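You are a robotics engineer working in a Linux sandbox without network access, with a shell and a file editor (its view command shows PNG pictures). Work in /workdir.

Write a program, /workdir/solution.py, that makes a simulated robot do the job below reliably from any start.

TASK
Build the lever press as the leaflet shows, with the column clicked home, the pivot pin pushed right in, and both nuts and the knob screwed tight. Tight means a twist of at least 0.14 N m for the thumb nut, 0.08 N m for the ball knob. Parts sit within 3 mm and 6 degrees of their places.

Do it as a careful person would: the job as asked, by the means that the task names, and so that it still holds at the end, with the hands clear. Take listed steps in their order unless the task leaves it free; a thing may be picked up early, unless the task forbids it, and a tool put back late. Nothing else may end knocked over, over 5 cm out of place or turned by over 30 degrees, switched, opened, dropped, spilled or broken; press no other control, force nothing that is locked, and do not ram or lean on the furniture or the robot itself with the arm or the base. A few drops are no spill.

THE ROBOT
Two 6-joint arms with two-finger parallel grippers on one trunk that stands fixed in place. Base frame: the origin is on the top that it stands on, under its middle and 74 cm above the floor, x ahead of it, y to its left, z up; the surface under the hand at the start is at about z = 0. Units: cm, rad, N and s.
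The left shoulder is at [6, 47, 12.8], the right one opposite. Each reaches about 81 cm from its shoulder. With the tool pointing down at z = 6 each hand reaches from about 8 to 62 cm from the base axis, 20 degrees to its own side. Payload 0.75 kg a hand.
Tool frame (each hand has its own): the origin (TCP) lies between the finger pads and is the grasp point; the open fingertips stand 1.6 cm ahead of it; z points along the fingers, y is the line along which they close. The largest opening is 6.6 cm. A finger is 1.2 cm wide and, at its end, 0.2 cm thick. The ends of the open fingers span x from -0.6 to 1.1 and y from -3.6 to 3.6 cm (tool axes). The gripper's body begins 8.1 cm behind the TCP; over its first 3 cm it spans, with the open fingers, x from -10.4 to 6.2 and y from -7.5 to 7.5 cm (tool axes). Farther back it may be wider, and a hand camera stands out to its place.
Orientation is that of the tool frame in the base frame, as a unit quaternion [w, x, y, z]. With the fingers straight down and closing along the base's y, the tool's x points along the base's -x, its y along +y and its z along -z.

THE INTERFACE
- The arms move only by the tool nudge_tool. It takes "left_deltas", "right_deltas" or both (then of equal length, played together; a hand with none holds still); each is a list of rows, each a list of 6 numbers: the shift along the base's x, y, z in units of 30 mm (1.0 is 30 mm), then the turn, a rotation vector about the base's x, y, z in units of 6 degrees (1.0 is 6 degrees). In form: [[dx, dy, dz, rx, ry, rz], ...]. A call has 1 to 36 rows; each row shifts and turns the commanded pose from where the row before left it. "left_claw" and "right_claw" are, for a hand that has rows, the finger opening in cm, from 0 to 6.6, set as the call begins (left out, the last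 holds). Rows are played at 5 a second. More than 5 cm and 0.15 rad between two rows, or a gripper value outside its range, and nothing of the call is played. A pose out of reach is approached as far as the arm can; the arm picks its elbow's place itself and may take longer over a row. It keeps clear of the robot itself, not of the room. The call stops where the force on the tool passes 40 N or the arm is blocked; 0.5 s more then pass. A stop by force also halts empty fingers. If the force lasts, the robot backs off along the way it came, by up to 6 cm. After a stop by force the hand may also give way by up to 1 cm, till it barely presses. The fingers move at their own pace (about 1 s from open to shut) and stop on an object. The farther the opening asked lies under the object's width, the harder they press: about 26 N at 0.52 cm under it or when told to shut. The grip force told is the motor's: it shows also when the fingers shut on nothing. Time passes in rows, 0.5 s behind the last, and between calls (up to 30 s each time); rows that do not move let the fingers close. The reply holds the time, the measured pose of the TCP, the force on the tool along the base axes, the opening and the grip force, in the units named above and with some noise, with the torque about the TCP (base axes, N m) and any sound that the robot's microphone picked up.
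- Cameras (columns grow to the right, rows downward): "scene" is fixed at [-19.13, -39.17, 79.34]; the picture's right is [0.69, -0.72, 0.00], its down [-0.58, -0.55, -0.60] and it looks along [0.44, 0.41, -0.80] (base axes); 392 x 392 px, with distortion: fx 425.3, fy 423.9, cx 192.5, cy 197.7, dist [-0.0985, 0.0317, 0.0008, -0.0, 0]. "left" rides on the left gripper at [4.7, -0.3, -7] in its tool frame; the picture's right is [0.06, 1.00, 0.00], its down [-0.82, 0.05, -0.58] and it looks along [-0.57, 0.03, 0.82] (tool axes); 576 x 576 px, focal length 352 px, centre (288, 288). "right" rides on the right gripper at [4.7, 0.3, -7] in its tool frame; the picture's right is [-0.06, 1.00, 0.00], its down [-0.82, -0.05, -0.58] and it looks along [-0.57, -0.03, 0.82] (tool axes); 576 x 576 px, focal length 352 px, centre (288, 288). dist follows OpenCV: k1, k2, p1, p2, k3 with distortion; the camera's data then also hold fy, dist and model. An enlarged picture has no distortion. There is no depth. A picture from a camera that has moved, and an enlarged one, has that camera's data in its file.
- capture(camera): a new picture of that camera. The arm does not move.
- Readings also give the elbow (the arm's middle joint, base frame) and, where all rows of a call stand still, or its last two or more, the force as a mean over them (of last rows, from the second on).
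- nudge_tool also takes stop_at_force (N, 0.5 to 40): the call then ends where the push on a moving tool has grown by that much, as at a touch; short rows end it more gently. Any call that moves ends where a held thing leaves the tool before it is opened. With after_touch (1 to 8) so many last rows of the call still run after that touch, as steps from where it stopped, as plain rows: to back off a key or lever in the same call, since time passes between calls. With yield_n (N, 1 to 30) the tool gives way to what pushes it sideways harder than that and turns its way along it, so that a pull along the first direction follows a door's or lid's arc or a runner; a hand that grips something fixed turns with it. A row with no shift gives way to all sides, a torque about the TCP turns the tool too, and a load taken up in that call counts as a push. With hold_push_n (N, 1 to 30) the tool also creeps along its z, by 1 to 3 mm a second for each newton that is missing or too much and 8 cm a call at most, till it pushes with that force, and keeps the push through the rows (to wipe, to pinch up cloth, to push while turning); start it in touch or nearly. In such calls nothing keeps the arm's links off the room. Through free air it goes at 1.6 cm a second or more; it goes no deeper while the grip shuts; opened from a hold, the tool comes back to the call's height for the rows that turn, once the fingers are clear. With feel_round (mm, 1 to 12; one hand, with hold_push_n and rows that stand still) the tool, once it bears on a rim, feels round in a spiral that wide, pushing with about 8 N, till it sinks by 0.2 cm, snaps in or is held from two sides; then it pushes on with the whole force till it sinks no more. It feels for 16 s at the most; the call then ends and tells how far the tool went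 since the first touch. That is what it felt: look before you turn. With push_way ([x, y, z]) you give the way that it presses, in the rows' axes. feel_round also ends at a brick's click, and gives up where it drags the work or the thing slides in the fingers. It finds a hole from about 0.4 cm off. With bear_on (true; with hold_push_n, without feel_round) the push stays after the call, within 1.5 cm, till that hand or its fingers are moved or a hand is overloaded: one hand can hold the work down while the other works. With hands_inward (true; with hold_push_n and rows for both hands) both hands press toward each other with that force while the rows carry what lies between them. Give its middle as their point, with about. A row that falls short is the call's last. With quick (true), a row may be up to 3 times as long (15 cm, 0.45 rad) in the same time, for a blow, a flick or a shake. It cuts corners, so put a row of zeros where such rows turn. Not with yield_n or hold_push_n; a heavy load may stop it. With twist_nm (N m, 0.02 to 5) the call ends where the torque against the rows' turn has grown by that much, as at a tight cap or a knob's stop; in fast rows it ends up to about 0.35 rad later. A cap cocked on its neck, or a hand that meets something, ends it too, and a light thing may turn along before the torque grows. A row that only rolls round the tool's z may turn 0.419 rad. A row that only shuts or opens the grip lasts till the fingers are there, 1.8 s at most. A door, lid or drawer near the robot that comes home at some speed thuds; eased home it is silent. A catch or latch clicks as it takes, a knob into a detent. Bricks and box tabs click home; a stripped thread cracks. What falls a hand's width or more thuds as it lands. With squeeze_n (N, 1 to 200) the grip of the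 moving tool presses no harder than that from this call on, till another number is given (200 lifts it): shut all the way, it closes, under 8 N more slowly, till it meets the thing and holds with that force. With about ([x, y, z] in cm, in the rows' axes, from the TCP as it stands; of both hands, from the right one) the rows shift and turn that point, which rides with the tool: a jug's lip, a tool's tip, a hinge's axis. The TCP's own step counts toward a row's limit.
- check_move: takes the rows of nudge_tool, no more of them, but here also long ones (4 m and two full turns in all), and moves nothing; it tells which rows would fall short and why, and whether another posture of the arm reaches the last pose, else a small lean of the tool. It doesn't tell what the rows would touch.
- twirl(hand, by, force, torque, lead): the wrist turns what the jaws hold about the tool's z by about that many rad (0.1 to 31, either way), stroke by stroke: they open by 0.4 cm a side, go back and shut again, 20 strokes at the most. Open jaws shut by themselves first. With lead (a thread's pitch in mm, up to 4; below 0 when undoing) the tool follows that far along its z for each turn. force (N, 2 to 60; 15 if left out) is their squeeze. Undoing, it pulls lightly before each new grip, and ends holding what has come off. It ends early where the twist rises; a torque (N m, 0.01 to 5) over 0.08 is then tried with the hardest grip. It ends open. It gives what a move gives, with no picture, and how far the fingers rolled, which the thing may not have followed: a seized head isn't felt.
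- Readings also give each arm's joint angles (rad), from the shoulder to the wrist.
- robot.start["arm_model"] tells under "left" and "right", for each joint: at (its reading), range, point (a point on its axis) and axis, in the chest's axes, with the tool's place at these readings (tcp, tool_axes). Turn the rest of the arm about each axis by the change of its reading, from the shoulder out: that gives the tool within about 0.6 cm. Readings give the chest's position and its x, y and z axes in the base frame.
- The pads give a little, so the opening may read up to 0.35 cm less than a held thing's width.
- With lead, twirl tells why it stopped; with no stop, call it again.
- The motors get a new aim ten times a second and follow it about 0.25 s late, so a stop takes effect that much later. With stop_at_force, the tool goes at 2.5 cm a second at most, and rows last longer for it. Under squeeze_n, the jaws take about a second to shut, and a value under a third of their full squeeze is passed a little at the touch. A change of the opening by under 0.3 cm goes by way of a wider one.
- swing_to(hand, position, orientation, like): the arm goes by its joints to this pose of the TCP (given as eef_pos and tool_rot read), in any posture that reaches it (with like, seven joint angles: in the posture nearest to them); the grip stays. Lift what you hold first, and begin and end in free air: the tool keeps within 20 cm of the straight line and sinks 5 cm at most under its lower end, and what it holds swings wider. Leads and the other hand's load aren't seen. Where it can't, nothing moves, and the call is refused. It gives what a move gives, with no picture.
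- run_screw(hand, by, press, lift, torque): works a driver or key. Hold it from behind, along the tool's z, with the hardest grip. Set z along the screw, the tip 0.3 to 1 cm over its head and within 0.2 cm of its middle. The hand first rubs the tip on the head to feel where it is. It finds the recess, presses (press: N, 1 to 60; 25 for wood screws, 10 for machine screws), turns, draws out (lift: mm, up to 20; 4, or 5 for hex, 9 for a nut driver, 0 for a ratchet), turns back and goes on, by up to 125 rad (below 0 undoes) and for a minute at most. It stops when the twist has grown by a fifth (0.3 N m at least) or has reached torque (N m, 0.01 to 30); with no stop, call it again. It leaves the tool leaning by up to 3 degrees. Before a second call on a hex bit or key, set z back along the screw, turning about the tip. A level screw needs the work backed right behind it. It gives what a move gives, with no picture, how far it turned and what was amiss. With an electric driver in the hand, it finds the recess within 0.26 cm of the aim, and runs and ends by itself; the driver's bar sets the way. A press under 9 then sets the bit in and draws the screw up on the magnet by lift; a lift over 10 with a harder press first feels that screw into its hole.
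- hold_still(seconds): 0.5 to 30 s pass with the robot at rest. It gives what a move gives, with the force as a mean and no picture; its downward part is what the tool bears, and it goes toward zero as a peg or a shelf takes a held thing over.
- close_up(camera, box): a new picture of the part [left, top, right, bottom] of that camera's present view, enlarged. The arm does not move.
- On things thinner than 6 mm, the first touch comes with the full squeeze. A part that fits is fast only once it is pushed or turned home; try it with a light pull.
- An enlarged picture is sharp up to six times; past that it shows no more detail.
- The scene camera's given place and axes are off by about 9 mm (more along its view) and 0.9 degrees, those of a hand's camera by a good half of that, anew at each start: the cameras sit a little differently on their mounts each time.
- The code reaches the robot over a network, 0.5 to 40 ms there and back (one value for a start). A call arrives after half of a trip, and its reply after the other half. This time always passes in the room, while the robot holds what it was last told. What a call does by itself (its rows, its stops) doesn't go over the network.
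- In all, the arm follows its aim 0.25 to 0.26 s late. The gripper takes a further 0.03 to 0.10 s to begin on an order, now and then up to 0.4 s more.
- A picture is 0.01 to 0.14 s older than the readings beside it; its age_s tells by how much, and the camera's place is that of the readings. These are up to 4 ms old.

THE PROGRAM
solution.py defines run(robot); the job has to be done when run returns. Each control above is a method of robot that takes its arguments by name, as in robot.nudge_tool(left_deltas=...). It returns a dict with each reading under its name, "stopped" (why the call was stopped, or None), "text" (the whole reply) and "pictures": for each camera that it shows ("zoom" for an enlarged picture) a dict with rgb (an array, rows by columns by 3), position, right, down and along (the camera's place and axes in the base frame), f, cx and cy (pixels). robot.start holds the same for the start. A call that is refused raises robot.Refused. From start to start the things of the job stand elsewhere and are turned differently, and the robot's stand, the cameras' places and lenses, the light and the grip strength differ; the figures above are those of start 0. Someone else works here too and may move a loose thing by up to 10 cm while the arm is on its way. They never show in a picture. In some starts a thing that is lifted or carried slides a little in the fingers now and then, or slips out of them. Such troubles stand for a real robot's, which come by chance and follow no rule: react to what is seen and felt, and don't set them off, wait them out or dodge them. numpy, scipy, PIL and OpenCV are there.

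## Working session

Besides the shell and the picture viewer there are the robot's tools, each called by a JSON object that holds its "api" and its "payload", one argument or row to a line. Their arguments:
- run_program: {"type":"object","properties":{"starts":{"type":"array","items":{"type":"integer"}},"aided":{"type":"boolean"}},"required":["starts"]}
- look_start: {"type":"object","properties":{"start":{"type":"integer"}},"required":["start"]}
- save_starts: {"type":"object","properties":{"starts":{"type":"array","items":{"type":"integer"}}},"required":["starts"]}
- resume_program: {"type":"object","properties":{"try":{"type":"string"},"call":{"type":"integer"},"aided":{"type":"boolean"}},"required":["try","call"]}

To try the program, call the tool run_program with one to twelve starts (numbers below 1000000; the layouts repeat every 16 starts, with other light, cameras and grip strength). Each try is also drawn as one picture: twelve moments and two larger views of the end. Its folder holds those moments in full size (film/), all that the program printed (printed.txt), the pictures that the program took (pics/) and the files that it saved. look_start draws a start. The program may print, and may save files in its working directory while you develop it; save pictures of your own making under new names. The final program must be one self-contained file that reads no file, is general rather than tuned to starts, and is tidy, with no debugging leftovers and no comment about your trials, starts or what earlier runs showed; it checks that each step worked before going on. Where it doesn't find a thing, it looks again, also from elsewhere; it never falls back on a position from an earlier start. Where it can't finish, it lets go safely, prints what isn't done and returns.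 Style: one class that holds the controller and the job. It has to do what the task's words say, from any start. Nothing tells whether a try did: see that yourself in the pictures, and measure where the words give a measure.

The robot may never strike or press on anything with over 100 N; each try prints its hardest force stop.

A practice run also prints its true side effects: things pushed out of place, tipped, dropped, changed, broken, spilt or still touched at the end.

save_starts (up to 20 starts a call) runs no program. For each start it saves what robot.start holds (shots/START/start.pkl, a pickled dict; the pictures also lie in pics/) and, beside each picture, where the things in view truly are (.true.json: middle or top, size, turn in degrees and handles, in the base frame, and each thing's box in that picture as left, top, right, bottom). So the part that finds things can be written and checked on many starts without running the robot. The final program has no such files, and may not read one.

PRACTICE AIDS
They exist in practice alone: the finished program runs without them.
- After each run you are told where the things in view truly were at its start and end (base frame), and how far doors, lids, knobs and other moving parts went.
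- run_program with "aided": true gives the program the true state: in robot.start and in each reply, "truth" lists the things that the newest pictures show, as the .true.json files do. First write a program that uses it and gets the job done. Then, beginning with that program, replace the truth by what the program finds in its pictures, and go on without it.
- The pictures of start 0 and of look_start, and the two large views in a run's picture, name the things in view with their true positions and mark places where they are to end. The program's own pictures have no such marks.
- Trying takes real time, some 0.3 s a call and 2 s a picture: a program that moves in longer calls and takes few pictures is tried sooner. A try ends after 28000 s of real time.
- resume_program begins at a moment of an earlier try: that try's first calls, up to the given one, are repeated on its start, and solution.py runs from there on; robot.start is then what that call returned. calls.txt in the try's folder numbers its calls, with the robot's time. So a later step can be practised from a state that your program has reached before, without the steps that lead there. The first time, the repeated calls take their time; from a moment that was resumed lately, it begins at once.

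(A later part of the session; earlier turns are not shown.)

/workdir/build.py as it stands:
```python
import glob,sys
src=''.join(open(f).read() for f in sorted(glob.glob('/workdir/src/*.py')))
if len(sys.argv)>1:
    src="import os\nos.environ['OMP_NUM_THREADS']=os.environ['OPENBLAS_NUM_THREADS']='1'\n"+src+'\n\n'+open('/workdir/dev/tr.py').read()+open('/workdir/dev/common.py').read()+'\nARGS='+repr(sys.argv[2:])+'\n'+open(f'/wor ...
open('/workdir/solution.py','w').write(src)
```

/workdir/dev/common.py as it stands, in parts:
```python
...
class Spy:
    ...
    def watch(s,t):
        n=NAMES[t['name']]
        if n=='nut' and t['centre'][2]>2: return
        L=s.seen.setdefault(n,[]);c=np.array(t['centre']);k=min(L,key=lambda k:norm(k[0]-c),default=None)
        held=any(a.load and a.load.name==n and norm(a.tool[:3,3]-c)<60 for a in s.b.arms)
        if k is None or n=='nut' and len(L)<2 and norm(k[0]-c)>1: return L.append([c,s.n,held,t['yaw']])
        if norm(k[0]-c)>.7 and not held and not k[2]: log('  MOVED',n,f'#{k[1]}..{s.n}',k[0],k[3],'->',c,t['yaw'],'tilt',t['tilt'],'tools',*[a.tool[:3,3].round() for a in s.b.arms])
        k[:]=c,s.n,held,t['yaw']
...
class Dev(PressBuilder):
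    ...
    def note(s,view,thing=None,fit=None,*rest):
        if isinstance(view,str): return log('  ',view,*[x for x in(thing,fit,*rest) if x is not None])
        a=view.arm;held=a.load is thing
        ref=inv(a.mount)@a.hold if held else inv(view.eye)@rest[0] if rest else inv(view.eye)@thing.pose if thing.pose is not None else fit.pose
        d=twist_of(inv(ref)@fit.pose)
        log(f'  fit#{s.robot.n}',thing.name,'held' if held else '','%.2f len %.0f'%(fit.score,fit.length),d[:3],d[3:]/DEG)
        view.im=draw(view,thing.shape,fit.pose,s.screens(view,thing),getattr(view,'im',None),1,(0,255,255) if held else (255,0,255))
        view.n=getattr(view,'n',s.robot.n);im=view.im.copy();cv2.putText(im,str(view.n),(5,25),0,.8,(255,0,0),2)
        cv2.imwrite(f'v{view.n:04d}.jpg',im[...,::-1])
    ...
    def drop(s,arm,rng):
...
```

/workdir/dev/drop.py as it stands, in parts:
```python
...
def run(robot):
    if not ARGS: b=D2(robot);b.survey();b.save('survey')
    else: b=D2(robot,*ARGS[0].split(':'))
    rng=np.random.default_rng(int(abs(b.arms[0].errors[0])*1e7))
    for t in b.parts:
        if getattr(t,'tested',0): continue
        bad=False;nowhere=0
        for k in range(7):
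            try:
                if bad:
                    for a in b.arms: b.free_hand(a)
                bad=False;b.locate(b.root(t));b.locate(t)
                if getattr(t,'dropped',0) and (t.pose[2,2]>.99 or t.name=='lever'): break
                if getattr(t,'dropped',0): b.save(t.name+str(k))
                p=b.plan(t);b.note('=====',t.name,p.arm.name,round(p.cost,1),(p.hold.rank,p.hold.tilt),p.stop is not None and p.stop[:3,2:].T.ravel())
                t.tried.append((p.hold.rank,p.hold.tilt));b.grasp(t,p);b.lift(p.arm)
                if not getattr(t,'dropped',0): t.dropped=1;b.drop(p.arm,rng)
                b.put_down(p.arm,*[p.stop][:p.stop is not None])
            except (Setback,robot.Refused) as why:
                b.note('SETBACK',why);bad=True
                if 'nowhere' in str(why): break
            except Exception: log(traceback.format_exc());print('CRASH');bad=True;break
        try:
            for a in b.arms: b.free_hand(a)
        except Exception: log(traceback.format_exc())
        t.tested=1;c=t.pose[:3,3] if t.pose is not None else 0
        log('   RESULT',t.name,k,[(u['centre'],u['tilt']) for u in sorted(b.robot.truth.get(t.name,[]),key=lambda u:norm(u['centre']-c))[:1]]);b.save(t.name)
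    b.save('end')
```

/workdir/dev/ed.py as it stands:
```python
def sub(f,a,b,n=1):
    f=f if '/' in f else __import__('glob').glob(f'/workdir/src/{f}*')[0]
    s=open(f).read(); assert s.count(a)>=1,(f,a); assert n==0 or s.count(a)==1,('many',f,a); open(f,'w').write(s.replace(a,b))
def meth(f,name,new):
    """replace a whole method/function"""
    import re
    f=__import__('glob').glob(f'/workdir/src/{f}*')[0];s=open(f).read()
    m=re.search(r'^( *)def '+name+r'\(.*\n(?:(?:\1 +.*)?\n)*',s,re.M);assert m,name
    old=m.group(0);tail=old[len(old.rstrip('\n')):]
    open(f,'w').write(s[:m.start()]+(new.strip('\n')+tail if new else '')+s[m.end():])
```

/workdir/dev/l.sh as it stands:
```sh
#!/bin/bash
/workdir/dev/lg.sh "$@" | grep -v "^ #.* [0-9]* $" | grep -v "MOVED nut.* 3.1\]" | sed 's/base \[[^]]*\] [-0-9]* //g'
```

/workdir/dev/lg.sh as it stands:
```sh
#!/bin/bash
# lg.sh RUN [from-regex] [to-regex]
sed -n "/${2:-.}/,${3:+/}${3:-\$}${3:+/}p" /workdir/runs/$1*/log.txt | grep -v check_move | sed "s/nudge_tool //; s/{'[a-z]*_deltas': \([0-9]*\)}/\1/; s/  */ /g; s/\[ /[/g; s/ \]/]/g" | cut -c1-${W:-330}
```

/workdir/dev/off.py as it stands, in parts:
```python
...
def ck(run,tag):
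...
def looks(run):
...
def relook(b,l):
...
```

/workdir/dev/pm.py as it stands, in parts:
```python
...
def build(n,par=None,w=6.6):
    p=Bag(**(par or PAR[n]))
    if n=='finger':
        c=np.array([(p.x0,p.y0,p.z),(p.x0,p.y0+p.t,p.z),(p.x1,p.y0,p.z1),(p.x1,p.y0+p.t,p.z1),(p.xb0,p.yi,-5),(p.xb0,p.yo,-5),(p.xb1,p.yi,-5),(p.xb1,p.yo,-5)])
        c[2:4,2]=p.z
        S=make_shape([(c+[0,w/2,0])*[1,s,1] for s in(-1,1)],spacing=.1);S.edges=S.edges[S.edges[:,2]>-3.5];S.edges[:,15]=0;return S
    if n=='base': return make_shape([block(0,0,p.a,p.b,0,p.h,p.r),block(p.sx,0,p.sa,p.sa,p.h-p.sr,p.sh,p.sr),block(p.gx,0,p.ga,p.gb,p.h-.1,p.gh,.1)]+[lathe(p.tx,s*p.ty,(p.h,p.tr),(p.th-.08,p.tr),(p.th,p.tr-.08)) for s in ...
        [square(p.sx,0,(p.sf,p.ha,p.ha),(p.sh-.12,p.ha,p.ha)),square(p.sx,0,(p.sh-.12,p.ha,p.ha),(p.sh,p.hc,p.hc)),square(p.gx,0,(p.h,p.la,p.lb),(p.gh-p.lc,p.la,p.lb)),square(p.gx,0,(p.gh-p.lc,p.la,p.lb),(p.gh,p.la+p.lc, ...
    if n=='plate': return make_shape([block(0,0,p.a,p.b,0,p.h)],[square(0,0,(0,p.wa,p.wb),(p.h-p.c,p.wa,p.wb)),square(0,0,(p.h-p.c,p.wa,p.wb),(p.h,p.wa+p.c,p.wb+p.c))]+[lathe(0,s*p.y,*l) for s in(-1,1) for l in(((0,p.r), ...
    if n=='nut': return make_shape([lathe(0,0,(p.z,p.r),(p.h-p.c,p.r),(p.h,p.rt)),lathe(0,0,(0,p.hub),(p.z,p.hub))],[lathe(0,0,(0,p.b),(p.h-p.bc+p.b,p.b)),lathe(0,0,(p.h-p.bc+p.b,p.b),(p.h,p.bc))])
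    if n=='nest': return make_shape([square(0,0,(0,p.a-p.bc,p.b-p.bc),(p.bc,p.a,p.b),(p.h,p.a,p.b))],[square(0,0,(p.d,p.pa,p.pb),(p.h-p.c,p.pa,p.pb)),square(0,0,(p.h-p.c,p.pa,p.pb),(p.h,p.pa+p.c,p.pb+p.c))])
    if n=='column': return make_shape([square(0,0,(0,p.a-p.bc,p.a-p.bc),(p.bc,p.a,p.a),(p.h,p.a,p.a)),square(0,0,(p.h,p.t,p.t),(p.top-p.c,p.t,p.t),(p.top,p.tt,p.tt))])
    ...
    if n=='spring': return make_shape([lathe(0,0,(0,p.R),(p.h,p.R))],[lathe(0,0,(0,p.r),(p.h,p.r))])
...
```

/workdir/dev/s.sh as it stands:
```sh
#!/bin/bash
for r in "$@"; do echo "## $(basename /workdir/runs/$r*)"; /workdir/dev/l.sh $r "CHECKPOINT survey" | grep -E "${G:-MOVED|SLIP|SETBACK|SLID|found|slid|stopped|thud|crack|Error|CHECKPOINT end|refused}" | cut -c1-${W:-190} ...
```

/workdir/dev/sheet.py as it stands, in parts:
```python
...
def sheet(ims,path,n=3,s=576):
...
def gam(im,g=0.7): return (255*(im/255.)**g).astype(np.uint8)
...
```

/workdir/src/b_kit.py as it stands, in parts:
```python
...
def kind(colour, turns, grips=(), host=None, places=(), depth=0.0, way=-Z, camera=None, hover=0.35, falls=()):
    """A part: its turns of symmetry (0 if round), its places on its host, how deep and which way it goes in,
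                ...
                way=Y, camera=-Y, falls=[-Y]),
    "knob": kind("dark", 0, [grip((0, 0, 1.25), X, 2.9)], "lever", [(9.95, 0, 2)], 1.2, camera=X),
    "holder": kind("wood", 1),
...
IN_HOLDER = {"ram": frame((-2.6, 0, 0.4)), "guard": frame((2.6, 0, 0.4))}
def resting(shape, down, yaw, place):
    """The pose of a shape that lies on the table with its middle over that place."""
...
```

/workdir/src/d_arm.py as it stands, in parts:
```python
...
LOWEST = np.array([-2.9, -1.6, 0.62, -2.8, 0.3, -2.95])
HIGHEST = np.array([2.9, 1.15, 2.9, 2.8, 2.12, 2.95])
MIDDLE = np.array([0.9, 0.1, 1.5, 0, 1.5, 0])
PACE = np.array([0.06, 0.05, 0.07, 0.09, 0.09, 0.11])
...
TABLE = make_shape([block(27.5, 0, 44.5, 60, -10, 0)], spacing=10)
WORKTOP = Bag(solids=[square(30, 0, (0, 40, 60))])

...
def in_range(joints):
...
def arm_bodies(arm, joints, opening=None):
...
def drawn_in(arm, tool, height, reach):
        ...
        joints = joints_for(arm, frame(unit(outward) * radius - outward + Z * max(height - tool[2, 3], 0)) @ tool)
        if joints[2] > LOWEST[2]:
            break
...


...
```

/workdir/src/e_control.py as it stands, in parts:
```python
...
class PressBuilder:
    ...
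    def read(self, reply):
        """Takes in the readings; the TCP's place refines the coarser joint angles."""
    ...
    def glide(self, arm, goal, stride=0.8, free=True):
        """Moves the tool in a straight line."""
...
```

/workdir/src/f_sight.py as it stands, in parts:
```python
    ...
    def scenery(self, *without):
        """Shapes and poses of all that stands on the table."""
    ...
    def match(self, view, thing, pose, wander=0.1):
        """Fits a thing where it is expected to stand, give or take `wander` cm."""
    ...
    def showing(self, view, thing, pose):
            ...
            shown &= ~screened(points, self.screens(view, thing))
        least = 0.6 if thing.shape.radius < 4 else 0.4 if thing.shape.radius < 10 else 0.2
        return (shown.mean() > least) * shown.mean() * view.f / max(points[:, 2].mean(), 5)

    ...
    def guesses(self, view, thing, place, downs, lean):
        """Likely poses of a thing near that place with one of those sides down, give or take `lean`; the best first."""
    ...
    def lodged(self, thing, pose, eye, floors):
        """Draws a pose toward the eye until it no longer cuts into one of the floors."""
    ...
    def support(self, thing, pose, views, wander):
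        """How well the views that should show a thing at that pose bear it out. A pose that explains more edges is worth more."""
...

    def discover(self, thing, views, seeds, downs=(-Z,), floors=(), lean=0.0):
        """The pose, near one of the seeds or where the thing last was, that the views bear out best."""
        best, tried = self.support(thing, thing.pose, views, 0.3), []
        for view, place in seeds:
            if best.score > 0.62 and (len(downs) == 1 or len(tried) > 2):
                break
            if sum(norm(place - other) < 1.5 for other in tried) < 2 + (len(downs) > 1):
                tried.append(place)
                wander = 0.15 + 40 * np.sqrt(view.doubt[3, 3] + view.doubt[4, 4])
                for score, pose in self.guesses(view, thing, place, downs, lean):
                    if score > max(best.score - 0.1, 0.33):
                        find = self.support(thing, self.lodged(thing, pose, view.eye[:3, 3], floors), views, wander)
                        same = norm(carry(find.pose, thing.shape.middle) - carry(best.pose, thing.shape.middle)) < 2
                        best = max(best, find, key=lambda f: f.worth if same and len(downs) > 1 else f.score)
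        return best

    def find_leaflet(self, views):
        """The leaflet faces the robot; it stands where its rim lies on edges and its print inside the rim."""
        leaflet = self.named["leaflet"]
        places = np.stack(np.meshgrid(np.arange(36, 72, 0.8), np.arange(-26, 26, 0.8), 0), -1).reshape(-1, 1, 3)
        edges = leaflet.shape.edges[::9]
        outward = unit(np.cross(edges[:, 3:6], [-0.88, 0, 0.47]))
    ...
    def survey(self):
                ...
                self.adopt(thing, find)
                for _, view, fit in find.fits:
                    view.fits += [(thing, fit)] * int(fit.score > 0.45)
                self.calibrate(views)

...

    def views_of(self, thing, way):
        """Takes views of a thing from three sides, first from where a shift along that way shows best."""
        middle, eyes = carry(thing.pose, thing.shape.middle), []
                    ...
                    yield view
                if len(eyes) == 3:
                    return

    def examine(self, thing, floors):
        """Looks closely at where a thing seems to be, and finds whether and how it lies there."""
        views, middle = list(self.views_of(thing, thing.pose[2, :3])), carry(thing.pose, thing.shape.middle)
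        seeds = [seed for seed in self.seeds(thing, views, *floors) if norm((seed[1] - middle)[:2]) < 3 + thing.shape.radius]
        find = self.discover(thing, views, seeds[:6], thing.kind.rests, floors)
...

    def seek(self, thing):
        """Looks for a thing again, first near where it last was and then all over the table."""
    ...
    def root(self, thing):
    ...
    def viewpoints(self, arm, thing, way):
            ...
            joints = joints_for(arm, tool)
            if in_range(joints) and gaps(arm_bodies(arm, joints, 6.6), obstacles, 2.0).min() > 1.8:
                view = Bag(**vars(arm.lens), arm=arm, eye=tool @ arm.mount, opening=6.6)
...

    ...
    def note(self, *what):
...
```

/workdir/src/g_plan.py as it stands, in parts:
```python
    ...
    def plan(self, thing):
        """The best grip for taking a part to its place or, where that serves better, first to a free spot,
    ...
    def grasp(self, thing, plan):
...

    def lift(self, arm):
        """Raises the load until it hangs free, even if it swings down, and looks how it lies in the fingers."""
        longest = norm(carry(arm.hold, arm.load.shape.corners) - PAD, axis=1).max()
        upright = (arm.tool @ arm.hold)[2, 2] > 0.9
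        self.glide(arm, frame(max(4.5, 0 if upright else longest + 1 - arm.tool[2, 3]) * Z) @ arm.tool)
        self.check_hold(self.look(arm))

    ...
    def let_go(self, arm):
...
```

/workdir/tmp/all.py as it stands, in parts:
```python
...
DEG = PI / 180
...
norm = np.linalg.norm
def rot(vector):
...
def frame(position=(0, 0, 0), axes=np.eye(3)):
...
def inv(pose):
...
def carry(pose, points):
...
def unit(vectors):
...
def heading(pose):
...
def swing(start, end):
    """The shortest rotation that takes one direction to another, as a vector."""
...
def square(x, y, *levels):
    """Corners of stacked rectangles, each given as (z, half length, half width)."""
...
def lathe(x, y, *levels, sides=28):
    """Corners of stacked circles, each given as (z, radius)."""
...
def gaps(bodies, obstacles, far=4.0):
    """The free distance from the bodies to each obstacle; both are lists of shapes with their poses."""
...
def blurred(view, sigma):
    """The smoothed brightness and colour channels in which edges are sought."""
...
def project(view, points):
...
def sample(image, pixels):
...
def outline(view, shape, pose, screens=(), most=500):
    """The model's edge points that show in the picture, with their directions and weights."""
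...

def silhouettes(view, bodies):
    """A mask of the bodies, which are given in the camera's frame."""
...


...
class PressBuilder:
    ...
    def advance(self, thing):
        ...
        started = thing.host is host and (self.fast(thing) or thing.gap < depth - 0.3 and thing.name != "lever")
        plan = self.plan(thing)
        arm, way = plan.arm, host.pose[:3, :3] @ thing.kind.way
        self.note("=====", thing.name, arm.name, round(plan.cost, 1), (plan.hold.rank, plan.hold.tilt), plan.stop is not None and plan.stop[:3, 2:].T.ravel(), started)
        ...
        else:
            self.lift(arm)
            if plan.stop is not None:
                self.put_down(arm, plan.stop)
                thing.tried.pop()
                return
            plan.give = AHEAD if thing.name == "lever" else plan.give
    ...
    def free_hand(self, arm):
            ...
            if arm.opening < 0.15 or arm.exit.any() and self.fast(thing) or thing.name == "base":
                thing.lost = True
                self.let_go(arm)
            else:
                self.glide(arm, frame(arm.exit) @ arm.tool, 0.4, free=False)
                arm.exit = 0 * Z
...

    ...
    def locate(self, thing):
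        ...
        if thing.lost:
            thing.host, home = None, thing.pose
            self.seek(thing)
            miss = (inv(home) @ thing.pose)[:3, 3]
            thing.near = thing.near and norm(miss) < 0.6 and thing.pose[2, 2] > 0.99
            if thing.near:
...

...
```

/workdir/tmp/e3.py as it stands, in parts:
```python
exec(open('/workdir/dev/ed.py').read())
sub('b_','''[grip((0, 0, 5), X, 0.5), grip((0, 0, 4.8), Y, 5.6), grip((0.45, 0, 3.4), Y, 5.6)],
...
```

```bash
cd /workdir; for r in 052_start2 052_start6; do G="SETBACK|SLID|found|examined|leaning|stopped|=====|Error|refused|RESULT" N=300 W=130 dev/s.sh $r | grep -v "test drop" | python3 -c "
import sys
buf=[]
for l in sys.stdin:
    buf.append(l)
    if 'RESULT' in l:
        if len(buf)>6: print(''.join(buf[:26]),end='')
        else: print('  ok',[b.split()[1:3] for b in buf if 'examined' in b])
        buf=[]
"; done
```

```text
  ok [['plate', '0.77']]
 ===== nut left 0.2 (0, 0) False
 examined nut 0.62 [23.55 26.06 0.7] [-0. 0. -1.]
 leaning nut 0.59 [23.55 25.89 0.83] [-0.12 -0.03 -0.99]
 found nut 0.62 [23.55 26.06 0.7] [-0. 0. -1.]
 found truly [22.8, 26.1, 0.7] yaw -87.0 tilt 180 believed tilt 180
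 ===== nut left 18.3 (1, 130) [0.87 -0.5 0. 19.39 0.35 1.1]
 ===== nut right 8.0 (0, 40) [0. 0. 1. 11. 0. -0.]
 RESULT nut 3 [([10.2, 0.2, 0.7], 0)]
  ok [['nut', '0.67']]
  ok [['nest', '0.77']]
  ok [['guard', '0.76']]
  ok [['column', '0.66']]
  ok [['head', '0.74']]
 ===== bush right 0.1 (0, 0) False
 SETBACK the bush is not where it was
 examined bush 0.72 [21.73 -45.89 1.85] [-0. 0. 1.]
 found bush 0.72 [21.73 -45.89 1.85] [-0. 0. 1.]
 found truly [21.4, -45.6, 1.9] yaw 149.0 tilt 0 believed tilt 0
 ===== bush right 0.5 (0, 8) False
 examined bush 0.74 [21.67 -45.68 1.85] [0. 0. 1.]
 found bush 0.74 [21.67 -45.68 1.85] [0. 0. 1.]
 found truly [21.3, -45.4, 1.9] yaw 150.0 tilt 0 believed tilt 0
 RESULT bush 2 [([21.3, -45.4, 1.9], 0)]
 ===== spring right 0.2 (0, 0) False
 examined spring 0.71 [10.09 -24.94 1.] [-1. 0. 0.]
 found spring 0.71 [10.09 -24.94 1.] [-1. 0. 0.]
 found truly [9.6, -24.7, 1.0] yaw 74.0 tilt 90 believed tilt 90
 ===== spring right 6.9 (0, -50) [0. 0. 1. 20. 0. -0.]
 SLID TRUE [19.5 -13.91 -10.6] yaw 116 tilt 2 z [2.9, 5.2] 0
 RESULT spring 2 [([19.9, 0.0, 1.1], 0)]
 ===== ram right 0.0 (0, -8) False
 examined ram 0.24 [36.56 -20. 1.65] [-1. 0. 0.07]
 leaning ram 0.34 [35.1 -21.25 2.14] [-0.98 0.02 -0.19]
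 examined ram 0.31 [38.49 -19.76 2.03] [-1. 0. 0.07]
 leaning ram 0.3 [38.24 -19.74 1.91] [-1. -0. 0.04]
 examined ram 0.37 [55.18 -32.19 4.8] [0. -0. 1.]
 leaning ram 0.44 [58.85 -31.6 2.8] [-0.93 0.02 -0.37]
 examined ram 0.27 [49.32 5.9 0.83] [-1. -0. 0.07]
 leaning ram 0.27 [49.32 5.9 0.83] [-1. -0. 0.07]
 examined ram 0.39 [-6.1 24.42 0.83] [-1. -0. 0.07]
 leaning ram 0.34 [-8.58 26.34 1.22] [-1. 0.01 -0.02]
 examined ram 0.34 [3.72 -5.51 4.8] [0. -0. 1.]
 leaning ram 0.34 [3.72 -5.51 4.8] [0. -0. 1.]
 examined ram 0.46 [56.47 5.35 0.83] [-1. 0. 0.07]
 leaning ram 0.62 [56.79 1.69 4.22] [-0.69 -0.04 -0.72]
 found ram 0.62 [56.79 1.69 4.22] [-0.69 -0.04 -0.72]
 found truly [40.7, -31.0, 5.2] yaw -70.0 tilt 0 believed tilt 136
 SETBACK there is no grip that takes the ram to its place
 examined ram 0.4 [57.59 5.31 0.83] [-1. 0. 0.07]
 leaning ram 0.42 [58.66 5.71 0.99] [-1. -0.03 0.03]
 examined ram 0.46 [57.79 5.48 0.83] [-1. 0. 0.07]
 leaning ram 0.58 [58.27 -4.05 4.57] [-0.57 0.06 -0.82]
 examined ram 0.35 [37.14 -20.03 1.91] [-1. 0. 0.07]
 leaning ram 0.35 [37.14 -20.03 1.91] [-1. 0. 0.07]
 examined ram 0.4 [29.43 -12.86 1.34] [-1. 0. 0.07]
 leaning ram 0.33 [29.36 -13.4 1.87] [-1. -0.01 0.01]
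  ok [['lever', '0.77']]
  ok [['pin', '0.74']]
  ok [['knob', '0.86']]
## 052_start6
 ===== plate left 1.0 (0, 8) False
 SLID TRUE [15.24 -45.94 3.1] yaw 3 tilt 17 z [3.2, 6.8] 0
 examined plate 0.72 [-11.06 34.94 0.5] [0. 0. 1.]
 found plate 0.72 [-11.06 34.94 0.5] [0. 0. 1.]
 found truly [-10.6, 35.0, 0.5] yaw -160.0 tilt 0 believed tilt 0
 RESULT plate 1 [([-10.6, 35.0, 0.5], 0)]
  ok [['nut', '0.63']]
 ===== nut left 1.0 (0, -16) False
 examined nut 0.61 [29.13 37.18 0.7] [0. -0. -1.]
 leaning nut 0.6 [29.04 37.33 0.78] [-0.07 -0.02 -1.]
 found nut 0.61 [29.13 37.18 0.7] [0. -0. -1.]
 found truly [29.6, 36.7, 0.7] yaw 85.0 tilt 180 believed tilt 180
 ===== nut left 21.0 (1, -140) [0.5 -0.87 0. 7.65 12.61 1.1]
 ===== nut left 13.3 (0, -90) [-0.87 0.5 0. 8.61 11.65 1.1]
 ===== nut left 8.0 (0, 40) [0. 0. 1. 11. 6. -0.]
 RESULT nut 4 [([11.3, 5.6, 0.7], 0)]
  ok [['nest', '0.75']]
 ===== guard right 2.3 (0, 0) False
 examined guard 0.62 [29.68 -21.58 1.36] [-1. 0. -0.]
 leaning guard 0.79 [30.18 -21.55 1.21] [-1. 0.01 -0.01]
 found guard 0.79 [30.18 -21.55 1.21] [-1. 0.01 -0.01]
 found truly [29.3, -21.4, 1.9] yaw 74.0 tilt 90 believed tilt 91
 ===== guard right 13.2 (1, 50) [0. 0. 1. 8. -9. -0.]
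 RESULT guard 2 [([8.0, -8.7, 3.0], 0)]
 ===== column left 0.1 (0, 0) False
 examined column 0.33 [25.19 29.76 1.2] [-1. -0. 0.]
 leaning column 0.81 [24.79 30.27 2.76] [-0.96 0. 0.29]
 found column 0.81 [24.79 30.27 2.76] [-0.96 0. 0.29]
 found truly [25.3, 29.8, 2.7] yaw -68.0 tilt 74 believed tilt 73
 ===== column left 8.5 (1, -70) [0. 0. 1. 8. 12. -0.]
 RESULT column 2 [([8.5, 11.7, 5.6], 0)]
  ok [['head', '0.71']]
  ok [['bush', '0.66']]
  ok [['spring', '0.72']]
  ok [['ram', '0.69']]
  ok [['lever', '0.75']]
  ok [['pin', '0.73']]
 ===== knob right 0.4 (0, 0) False
 examined knob 0.09 [1.33 -33.86 12.6] [-0.16 -0.04 0.99]
 leaning knob 0.09 [1.33 -33.86 12.6] [-0.16 -0.04 0.99]
 examined knob 0.3 [10.26 10.73 1.35] [-0. 0. 1.]
 leaning knob 0.3 [10.26 10.73 1.35] [-0. 0. 1.]
 #1425 l t=1462 31 [52.56 31.92 29.32] F [20.3 -3.8 18.5] w 6.59 0 stopped in row 24 (left hand): the force on the tool passed its
 #1427 l t=1464 32 [52.51 32.01 29.52] F [-2.7 0. -1.4] w 6.59 0 stopped in row 4 (left hand): the force on the tool passed its li
 SETBACK the left arm was stopped on its way
 #1450 l t=1492 31 [52.52 32.18 29.49] F [15.9 -2.9 12.4] w 6.59 0 stopped in row 24 (left hand): the force on the tool passed its
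 #1452 l t=1494 32 [52.5 32.19 29.58] F [11. -1. 10.] w 6.59 0 stopped in row 3 (left hand): the force on the tool passed its limi
 SETBACK the left arm was stopped on its way
 SETBACK the knob is nowhere to be seen
 RESULT knob 3 [([-15.2, -37.7, 1.4], 0)]
```

```bash
cd /workdir && dev/l.sh 052_start2 "DROP ram" "SETBACK there" | grep -E "fit#|DROP|examined" | head -8; dev/l.sh 052_start6 "DROP knob" | grep -B3 -A3 "#1425" | cut -c1-250; for r in 052_start7 052_start11; do G="SETBACK|SLID|found|examined|leaning|stopped|=====|Error|refused|RESULT" N=300 W=130 dev/s.sh $r | grep -v "test drop" | python3 -c "
import sys
buf=[]
for l in sys.stdin:
    buf.append(l)
    if 'RESULT' in l:
        if len(buf)>6: print(''.join(buf[:26]),end='')
        else: print('  ok',[b.split()[1:3] for b in buf if 'examined' in b],end='')
        buf=[]
"; done; cat dev/vz.py; cat dev/sheet.py
```

```text
 DROP ram [40.53 -29.12 19.11]
 examined ram 0.24 [36.56 -20. 1.65] [-1. 0. 0.07]
 fit#869 ram 0.39 len 27 [0.05 -0.13 -0.61] [-0.7 -0.05 -0.2]
 fit#869 ram 0.45 len 20 [-0.34 0.38 1.12] [-0.21 -0.25 -0.2]
 fit#869 ram 0.16 len 15 [0.2 -2.54 0.08] [1.24 -0.26 -0.19]
 examined ram 0.31 [38.49 -19.76 2.03] [-1. 0. 0.07]
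 fit#887 ram 0.34 len 27 [-0.06 0.04 0.] [-0.86 0.03 0.02]
 fit#887 ram 0.25 len 24 [0.33 0.24 -0.77] [3.81 0.14 -0.47]
 MOVED nut #1423..1424 [11.3 5.6 0.7] 85.0 -> [6.5 25.4 0.7] -120.0 tilt 0 tools [22. 38. 30.] [22. -38. 27.]
 MOVED nut #1424..1424 [6.5 25.4 0.7] -120.0 -> [11.3 5.6 0.7] 85.0 tilt 0 tools [22. 38. 30.] [22. -38. 27.]
 MOVED nut #1424..1425 [11.3 5.6 0.7] 85.0 -> [6.5 25.4 0.7] -120.0 tilt 0 tools [22. 38. 30.] [22. -38. 27.]
 MOVED nut #1425..1425 [6.5 25.4 0.7] -120.0 -> [11.3 5.6 0.7] 85.0 tilt 0 tools [22. 38. 30.] [22. -38. 27.]
 #1425 l t=1462 31 [52.56 31.92 29.32] F [20.3 -3.8 18.5] w 6.59 0 stopped in row 24 (left hand): the force on the tool passed its limit at 40 N (the readings are from after the stop)
 MOVED nut #1425..1426 [11.3 5.6 0.7] 85.0 -> [6.5 25.4 0.7] -120.0 tilt 0 tools [52. 33. 29.] [22. -38. 27.]
 MOVED nut #1426..1426 [6.5 25.4 0.7] -120.0 -> [11.3 5.6 0.7] 85.0 tilt 0 tools [52. 33. 29.] [22. -38. 27.]
 MOVED nut #1426..1427 [11.3 5.6 0.7] 85.0 -> [6.5 25.4 0.7] -120.0 tilt 0 tools [52. 33. 29.] [22. -38. 27.]
 MOVED nut #1427..1427 [6.5 25.4 0.7] -120.0 -> [11.3 5.6 0.7] 85.0 tilt 0 tools [52. 33. 29.] [22. -38. 27.]
  ok [['plate', '0.72']]  ok [['nut', '0.65']]  ok [['nut', '0.69']]  ok [['nest', '0.74']] ===== guard right 2.8 (0, -8) False
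 examined guard 0.43 [48.86 -23.9 1.3] [-1. -0. 0.]
 leaning guard 0.75 [49.03 -23.96 1.23] [-0.96 -0.1 -0.25]
 found guard 0.75 [49.03 -23.96 1.23] [-0.96 -0.1 -0.25]
 found truly [48.6, -23.9, 1.2] yaw 106.0 tilt 105 believed tilt 105
 ===== guard right 26.8 (2, -100) [-0.87 -0.5 0. 10.6 -10.5 0.24]
 ===== guard right 13.6 (2, -60) [0. 0. 1. 8. -9. -0.]
 RESULT guard 3 [([7.4, -8.7, 3.0], 0)]
  ok [['column', '0.7']]  ok [['head', '0.74']]  ok [['bush', '0.68']]  ok [['spring', '0.66']] ===== ram right 0.0 (0, -8) False
 examined ram 0.6 [49.4 -24.79 0.83] [-1. 0. 0.07]
 leaning ram 0.6 [49.4 -24.83 0.88] [-0.99 -0.13 0.06]
 found ram 0.6 [49.4 -24.79 0.83] [-1. 0. 0.07]
 found truly [48.9, -24.6, 0.8] yaw -19.0 tilt 86 believed tilt 86
 ===== ram right 12.1 (0, 50) [0. 0. 1. 11. 0. -0.]
 RESULT ram 2 [([10.9, 0.2, 4.8], 0)]
  ok [['lever', '0.7']]  ok [['pin', '0.6']]  ok [['knob', '0.8']]  ok [['plate', '0.72']]  ok [['nut', '0.69']]  ok [['nut', '0.67']]  ok [['nest', '0.75']] ===== guard right 2.2 (0, 0) False
 examined guard 0.43 [38.7 -33.24 1.2] [-1. 0. 0.]
 leaning guard 0.74 [39.49 -34.13 1.31] [-0.93 -0.01 -0.35]
 found guard 0.74 [39.49 -34.13 1.31] [-0.93 -0.01 -0.35]
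 found truly [39.6, -33.8, 1.2] yaw 78.0 tilt 110 believed tilt 111
 ===== guard right 19.6 (2, 70) [0.87 0.5 0. 11.4 -1.5 0.24]
 ===== guard left 14.8 (2, 50) [0. 0. 1. 14. 0. -0.]
 RESULT guard 3 [([14.3, -0.1, 3.0], 0)]
  ok [['column', '0.71']]  ok [['head', '0.73']]  ok [['bush', '0.69']]  ok [['spring', '0.64']] ===== ram right 0.0 (0, -8) False
 examined ram 0.29 [48. -60.69 0.83] [-1. -0. 0.07]
 leaning ram 0.29 [50.76 -61.11 1.15] [-0.99 -0. 0.14]
 examined ram 0.65 [51.65 -18.57 0.83] [-1. -0. 0.07]
 found ram 0.65 [51.65 -18.57 0.83] [-1. -0. 0.07]
 found truly [51.9, -18.1, 0.8] yaw -176.0 tilt 86 believed tilt 86
 ===== ram right 20.1 (1, -100) [-0.86 -0.5 0.07 12.15 -9.61 0.5]
 ===== ram right 12.9 (1, -50) [0. 0. 1. 20. 3. -0.]
 RESULT ram 3 [([19.9, 3.2, 4.8], 0)]
  ok [['lever', '0.65']]  ok [['pin', '0.59']]  ok [['knob', '0.85']]# vz.py RUN n1 n2 ... : zoomed crops of overlays round the drawn points
import sys,glob;sys.path.insert(0,'/workdir/dev')
from sheet import *
d=sorted(glob.glob(f'/workdir/runs/{sys.argv[1]}*'))[-1];L=[]
for n in sys.argv[2:]:
    im=cv2.imread(f'{d}/v{int(n):04d}.jpg')[...,::-1].astype(int)
    m=((im[...,2]>200)&(abs(im[...,0]-im[...,1])>90));ys,xs=np.nonzero(m)
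    c=np.array([xs.min()+xs.max(),ys.min()+ys.max()])/2;r=max(np.ptp(xs),np.ptp(ys))*.65+15
    L.append(cv2.resize(cv2.getRectSubPix(im.astype(np.uint8),(int(2*r),)*2,tuple(c)),(480,480),interpolation=cv2.INTER_CUBIC))
sheet(L,'/workdir/tmp/a.png',min(len(L),3),480)
import pickle,numpy as np,cv2,sys
def sheet(ims,path,n=3,s=576):
    ims=[cv2.resize(i,(s,s),interpolation=cv2.INTER_AREA) for i in ims]
    while len(ims)%n: ims.append(np.zeros_like(ims[0]))
    cv2.imwrite(path,np.vstack([np.hstack(ims[i:i+n]) for i in range(0,len(ims),n)])[...,::-1])
def gam(im,g=0.7): return (255*(im/255.)**g).astype(np.uint8)
import glob
def load(s):
    V=[]
    for f in sorted(glob.glob(f'/workdir/data/s{s}/v*.pkl')): V+=pickle.load(open(f,'rb'))
    return V,pickle.load(open(f'/workdir/data/s{s}/truth.pkl','rb'))
def dec(p):
    p=dict(p)
    if p['rgb'].ndim<3: p['rgb']=cv2.imdecode(p['rgb'],1)
    return p
```

```bash
cd /workdir && cat > tmp/k.py <<'E'
exec(open('/workdir/dev/off.py').read())
ims=[]
for run in ('052_start7','052_start2','052_start11'):
    d,L=looks(run);b=ck(run,'end');t=b.named['knob']
    for l in L[-4:]:
        v=relook(b,l);c=carry(inv(v.eye)@t.pose,t.shape.middle);p=project(v,c);r=int(2.2*v.f/c[2])
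        im=cv2.resize(cv2.getRectSubPix(v.rgb,(2*r,2*r),tuple(p)),(330,330),interpolation=cv2.INTER_CUBIC);ims.append(gam(im,.5))
    print([u for u in l['truth'] if 'knob' in u['name']])
sheet(ims,'/workdir/tmp/a.png',4,330)
E
python3 tmp/k.py
```

```text
[{'name': 'ball knob', 'centre': [31.4, -44.7, 1.4], 'size': [2.9, 3.0, 2.7], 'yaw': 68.0, 'tilt': 109, 'foot_top_z': [-1.0, 3.8]}]
[{'name': 'ball knob', 'centre': [18.1, -37.1, 1.4], 'size': [2.9, 3.0, 2.7], 'yaw': 104.0, 'tilt': 0, 'foot_top_z': [0.0, 2.7]}]
[{'name': 'ball knob', 'centre': [19.2, -40.3, 1.4], 'size': [2.9, 3.0, 2.7], 'yaw': -145.0, 'tilt': 0, 'foot_top_z': [0.0, 2.7]}]
```

View /workdir/tmp/a.png

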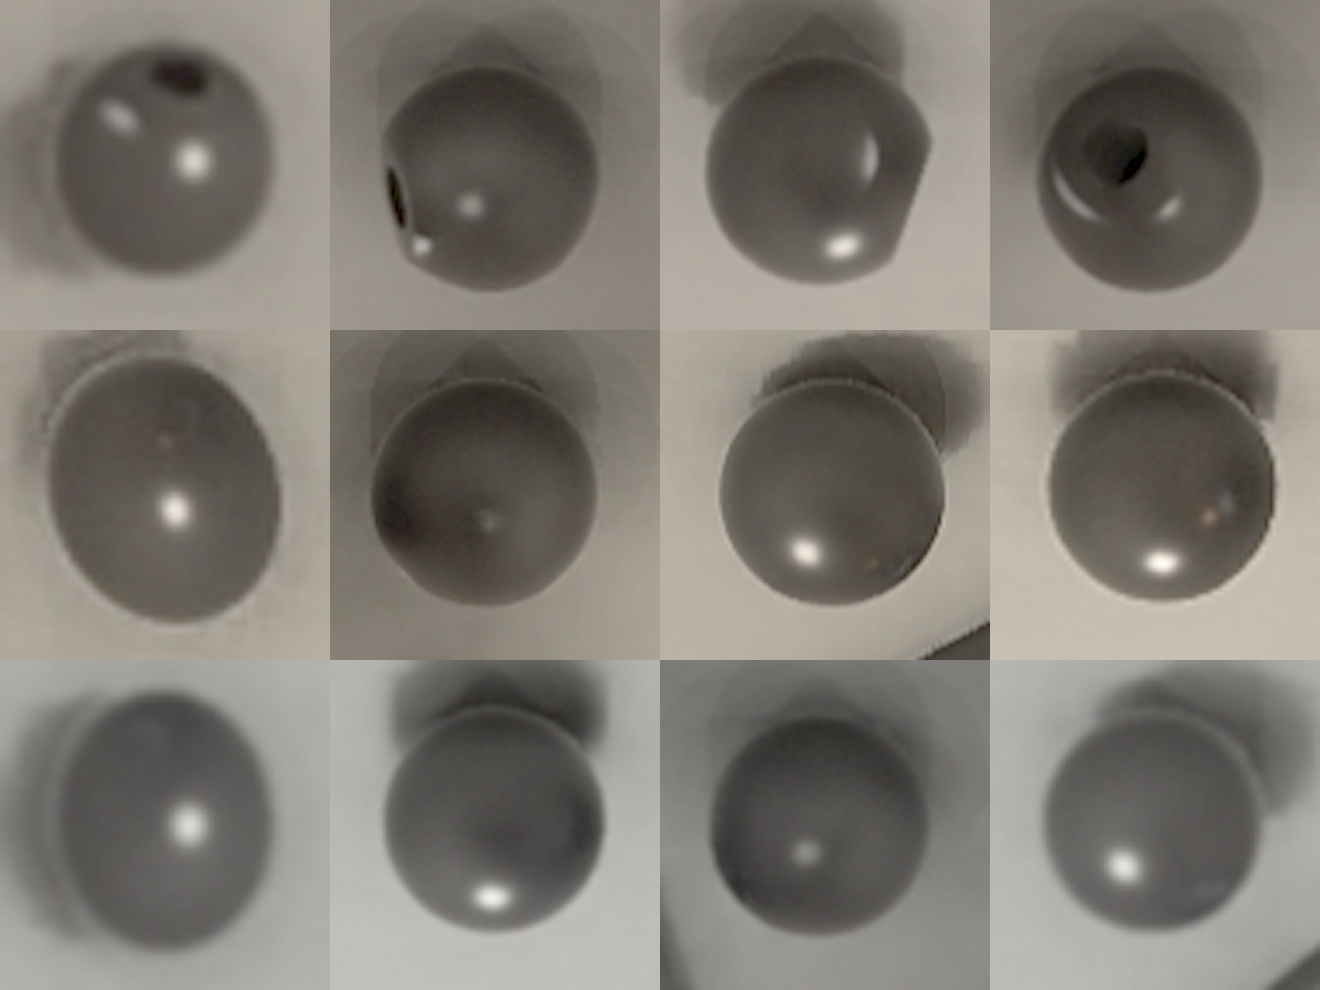

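```bash
cd /workdir && wc -l src/*.py && ls runs | tail -4 && grep -n "ball" src/*.py
```

```text
   185 src/a_geom.py
   122 src/b_kit.py
   238 src/c_vision.py
   183 src/d_arm.py
   205 src/e_control.py
   414 src/f_sight.py
   276 src/g_plan.py
   221 src/h_steps.py
  1844 total
052_start11
052_start2
052_start6
052_start7
src/a_geom.py:110:def make_shape(solids, holes=(), spacing=0.15, ball=None, berth=0.0):
src/a_geom.py:135:                ball=ball, berth=berth, corners=corners[ConvexHull(corners).vertices], low=corners.min(0), high=corners.max(0))
src/b_kit.py:52:                       ball=(1.22 * Z, 1.47)),
src/c_vision.py:46:    if shape.ball:
src/c_vision.py:47:        middle, radius = shape.ball
```

```bash
cd /workdir && cat > tmp/e4.py <<'E'
exec(open('/workdir/dev/ed.py').read())
sub('c_','def silhouettes(view, bodies):','''def flat_side(balls):
    """The way that the knob's flat faces, given views with the ball's middle in each: where its dark hole shows,
    or where a cap is missing from its outline. If neither shows, the knob stands on it."""
    ways = unit(np.random.default_rng(0).normal(size=(4000, 3)))
    score = np.zeros(len(ways))
    for view, middle in balls:
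        local, light = ways @ view.eye[:3, :3], blurred(view, 0.8)[..., 0]
        facing, across = -local @ unit(middle), unit(np.cross(local, middle))
        ring = lathe(0, 0, (0, 1), sides=12)[:, :2] @ np.stack([across, np.cross(local, across)], 1)
        hole, face = (sample(light, project(view, middle + 1.22 * local[:, None] + radius * ring)) for radius in (0.3, 0.62))
        score += (facing > 0.25) * (np.clip(np.quantile(face, 0.25, axis=1) - hole.mean(1), -0.1, 0.6) - 0.12)
        within, cap, beyond = sample(light, project(view, middle + local[:, None] * [[1.1], [1.35], [1.65]])).T
        score += (abs(facing - 0.08) < 0.2) * np.clip(0.3 * (abs(cap - within) - abs(cap - beyond)) - 0.05, -0.2, 0.2)
    return unit(ways[np.argsort(score)[-3:]].sum(0)) if score.max() > 0.13 else -Z


def silhouettes(view, bodies):''')
sub('f_','''        for _, view, fit in find.fits:
            self.note(view, thing, fit, find.pose)
''','''        if thing.shape.ball:
            centre = thing.shape.ball[0]
            flat = flat_side([(view, carry(fit.pose, centre)) for _, view, fit in find.fits])
            find.pose = frame(carry(find.pose, centre), rot(swing(-Z, flat))) @ frame(-centre)
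        for _, view, fit in find.fits:
            self.note(view, thing, fit, find.pose)
''')
sub('f_','''    def views_of(self, thing, way):
        """Takes views of a thing from three sides,''','''    def views_of(self, thing, way, count=3):
        """Takes views of a thing from several sides,''')
sub('f_','if len(eyes) == 3:','if len(eyes) == count:')
sub('f_','''        views, middle = list(self.views_of(thing, thing.pose[2, :3])), carry(thing.pose, thing.shape.middle)
''','''        middle = carry(thing.pose, thing.shape.middle)
        views = list(self.views_of(thing, thing.pose[2, :3], 5 if thing.shape.ball else 3))
''')
sub('b_','"lever", [(9.95, 0, 2)], 1.2, camera=X),','"lever", [(9.95, 0, 2)], 1.2, camera=X, falls=[X]),')
meth('f_','discover','''
    def discover(self, thing, views, seeds, downs=(-Z,), floors=(), lean=0.0):
        """The pose that the views bear out best: near one of the seeds, where the thing last was, or in its holder."""
        holder, tried = self.named["holder"], []
        haunts = [thing.pose, holder.pose @ IN_HOLDER[thing.name]] if thing.name in IN_HOLDER else [thing.pose]
        best = max((self.support(thing, pose, views, 0.3) for pose in haunts), key=lambda find: find.score)
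        others = self.scenery(*floors, *(other for other in self.things if self.root(other).lost))
        for view, place in seeds:
            if best.score > 0.62 and (len(downs) == 1 or len(tried) > 2):
                break
            if sum(norm(place - other) < 1.5 for other in tried) < 2 + (len(downs) > 1):
                tried.append(place)
                wander = 0.15 + 40 * np.sqrt(view.doubt[3, 3] + view.doubt[4, 4])
                for score, pose in self.guesses(view, thing, place, downs, lean):
                    pose = self.lodged(thing, pose, view.eye[:3, 3], floors)
                    if score > max(best.score - 0.1, 0.33) and (not floors or gaps([(thing.shape, pose)], others).min() > -0.6):
                        find = self.support(thing, pose, views, wander)
                        same = norm(carry(pose, thing.shape.middle) - carry(best.pose, thing.shape.middle)) < 2
                        best = max(best, find, key=lambda f: f.worth if same and len(downs) > 1 else f.score)
        return best
''')
sub('f_','least = 0.6 if thing.shape.radius < 4 else 0.4 if thing.shape.radius < 10 else 0.2','least = 0.55 if thing.shape.radius < 4 else 0.35 if thing.shape.radius < 10 else 0.2')
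sub('h_','''            thing.host, home = None, thing.pose
            self.seek(thing)''','''            thing.host, home = None, thing.pose
            if thing.kind.host and not thing.near and 3 < home[2, 3] < 100:
                thing.pose = resting(thing.shape, -Z, heading(home), carry(home, thing.shape.middle))
            self.seek(thing)''')
sub('d_','if joints[2] > LOWEST[2]:','if joints[2] > STRETCHED:')
sub('d_','MIDDLE = np.array','STRETCHED = 0.85\nMIDDLE = np.array')
sub('f_','if in_range(joints) and gaps(arm_bodies(arm, joints, 6.6), obstacles, 2.0).min() > 1.8:','if in_range(joints) and joints[2] > STRETCHED and gaps(arm_bodies(arm, joints, 6.6), obstacles, 2.0).min() > 1.8:')
sub('d_','square(30, 0, (0, 40, 60))','square(27, 0, (0, 43, 60))')
E
python3 tmp/e4.py && cat > tmp/k2.py <<'E'
exec(open('/workdir/dev/off.py').read())
for run in ('052_start7','052_start2','052_start11'):
    d,L=looks(run);b=ck(run,'end');t=b.named['knob'];V=[relook(b,l) for l in L[-3:]]
    B=[(v,carry(b.match(v,t,t.pose,.3).pose,t.shape.ball[0])) for v in V]
    for S in [B]+[[x] for x in B]:
        u=flat_side(S);print(run,len(S),u,round(np.arccos(-u[2])/DEG))
E
python3 tmp/k2.py; sed -n '/^def drawn_in/,/^def joint_line/p' src/d_arm.py
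```

```text
052_start7 3 [-0.92  0.16  0.37] 112
052_start7 1 [-0.9   0.15  0.4 ] 114
052_start7 1 [-0.95  0.14  0.28] 106
052_start7 1 [-0.93  0.18  0.32] 109
052_start2 3 [-0. -0. -1.] 0
052_start2 1 [-0. -0. -1.] 0
052_start2 1 [-0. -0. -1.] 0
052_start2 1 [-0. -0. -1.] 0
052_start11 3 [-0. -0. -1.] 0
052_start11 1 [-0. -0. -1.] 0
052_start11 1 [-0. -0. -1.] 0
052_start11 1 [-0. -0. -1.] 0
def drawn_in(arm, tool, height, reach):
    """Joint angles for the tool raised to that height and drawn within that reach, or nearer if it must be."""
    outward = (tool[:3, 3] - arm.shoulder) * [1, 1, 0]
    for radius in np.arange(min(reach, norm(outward)), 0, -1.0):
        joints = joints_for(arm, frame(unit(outward) * radius - outward + Z * max(height - tool[2, 3], 0)) @ tool)
        if joints[2] > STRETCHED:
            break
    return np.clip(joints, LOWEST, HIGHEST)


def joint_line(start, end, pace=1.0):
```

```bash
cd /workdir && cat > tmp/e5.py <<'E'
exec(open('/workdir/dev/ed.py').read())
sub('h_','''            if thing.kind.host and not thing.near and 3 < home[2, 3] < 100:
                thing.pose = resting(thing.shape, -Z, heading(home), carry(home, thing.shape.middle))
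''','')
sub('h_','''                thing.lost = True
                self.let_go(arm)
''','''                thing.lost = True
                self.let_go(arm)
                thing.pose = resting(thing.shape, -Z, heading(thing.pose), carry(thing.pose, thing.shape.middle))
''')
sub('h_','''        plan = self.plan(thing)
''','''        plan, toppled = self.plan(thing), thing.pose[2, 2] < 0.9
''')
sub('h_','''            self.lift(arm)
''','''            self.lift(arm, toppled)
''')
sub('h_','''                thing.tried.pop()
''','''                thing.tried, thing.lost = thing.tried[:-1], toppled
''')
sub('g_','def lift(self, arm):','def lift(self, arm, toppled):')
sub('g_','''        upright = (arm.tool @ arm.hold)[2, 2] > 0.9
        self.glide(arm, frame(max(4.5, 0 if upright else longest + 1 - arm.tool[2, 3]) * Z) @ arm.tool)''','''        self.glide(arm, frame(max(4.5, toppled * (longest + 1 - arm.tool[2, 3])) * Z) @ arm.tool)''')
sub('/workdir/dev/drop.py','b.grasp(t,p);b.lift(p.arm)','top=t.pose[2,2]<.9;b.grasp(t,p);b.lift(p.arm,top)')
sub('/workdir/dev/drop.py','is not None])\n','is not None]);t.lost=top\n')
sub('/workdir/dev/common.py',"if n=='nut' and t['centre'][2]>2: return","if n=='nut': return")
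E
python3 tmp/e5.py && python3 build.py full
```

```text
(no output)
```

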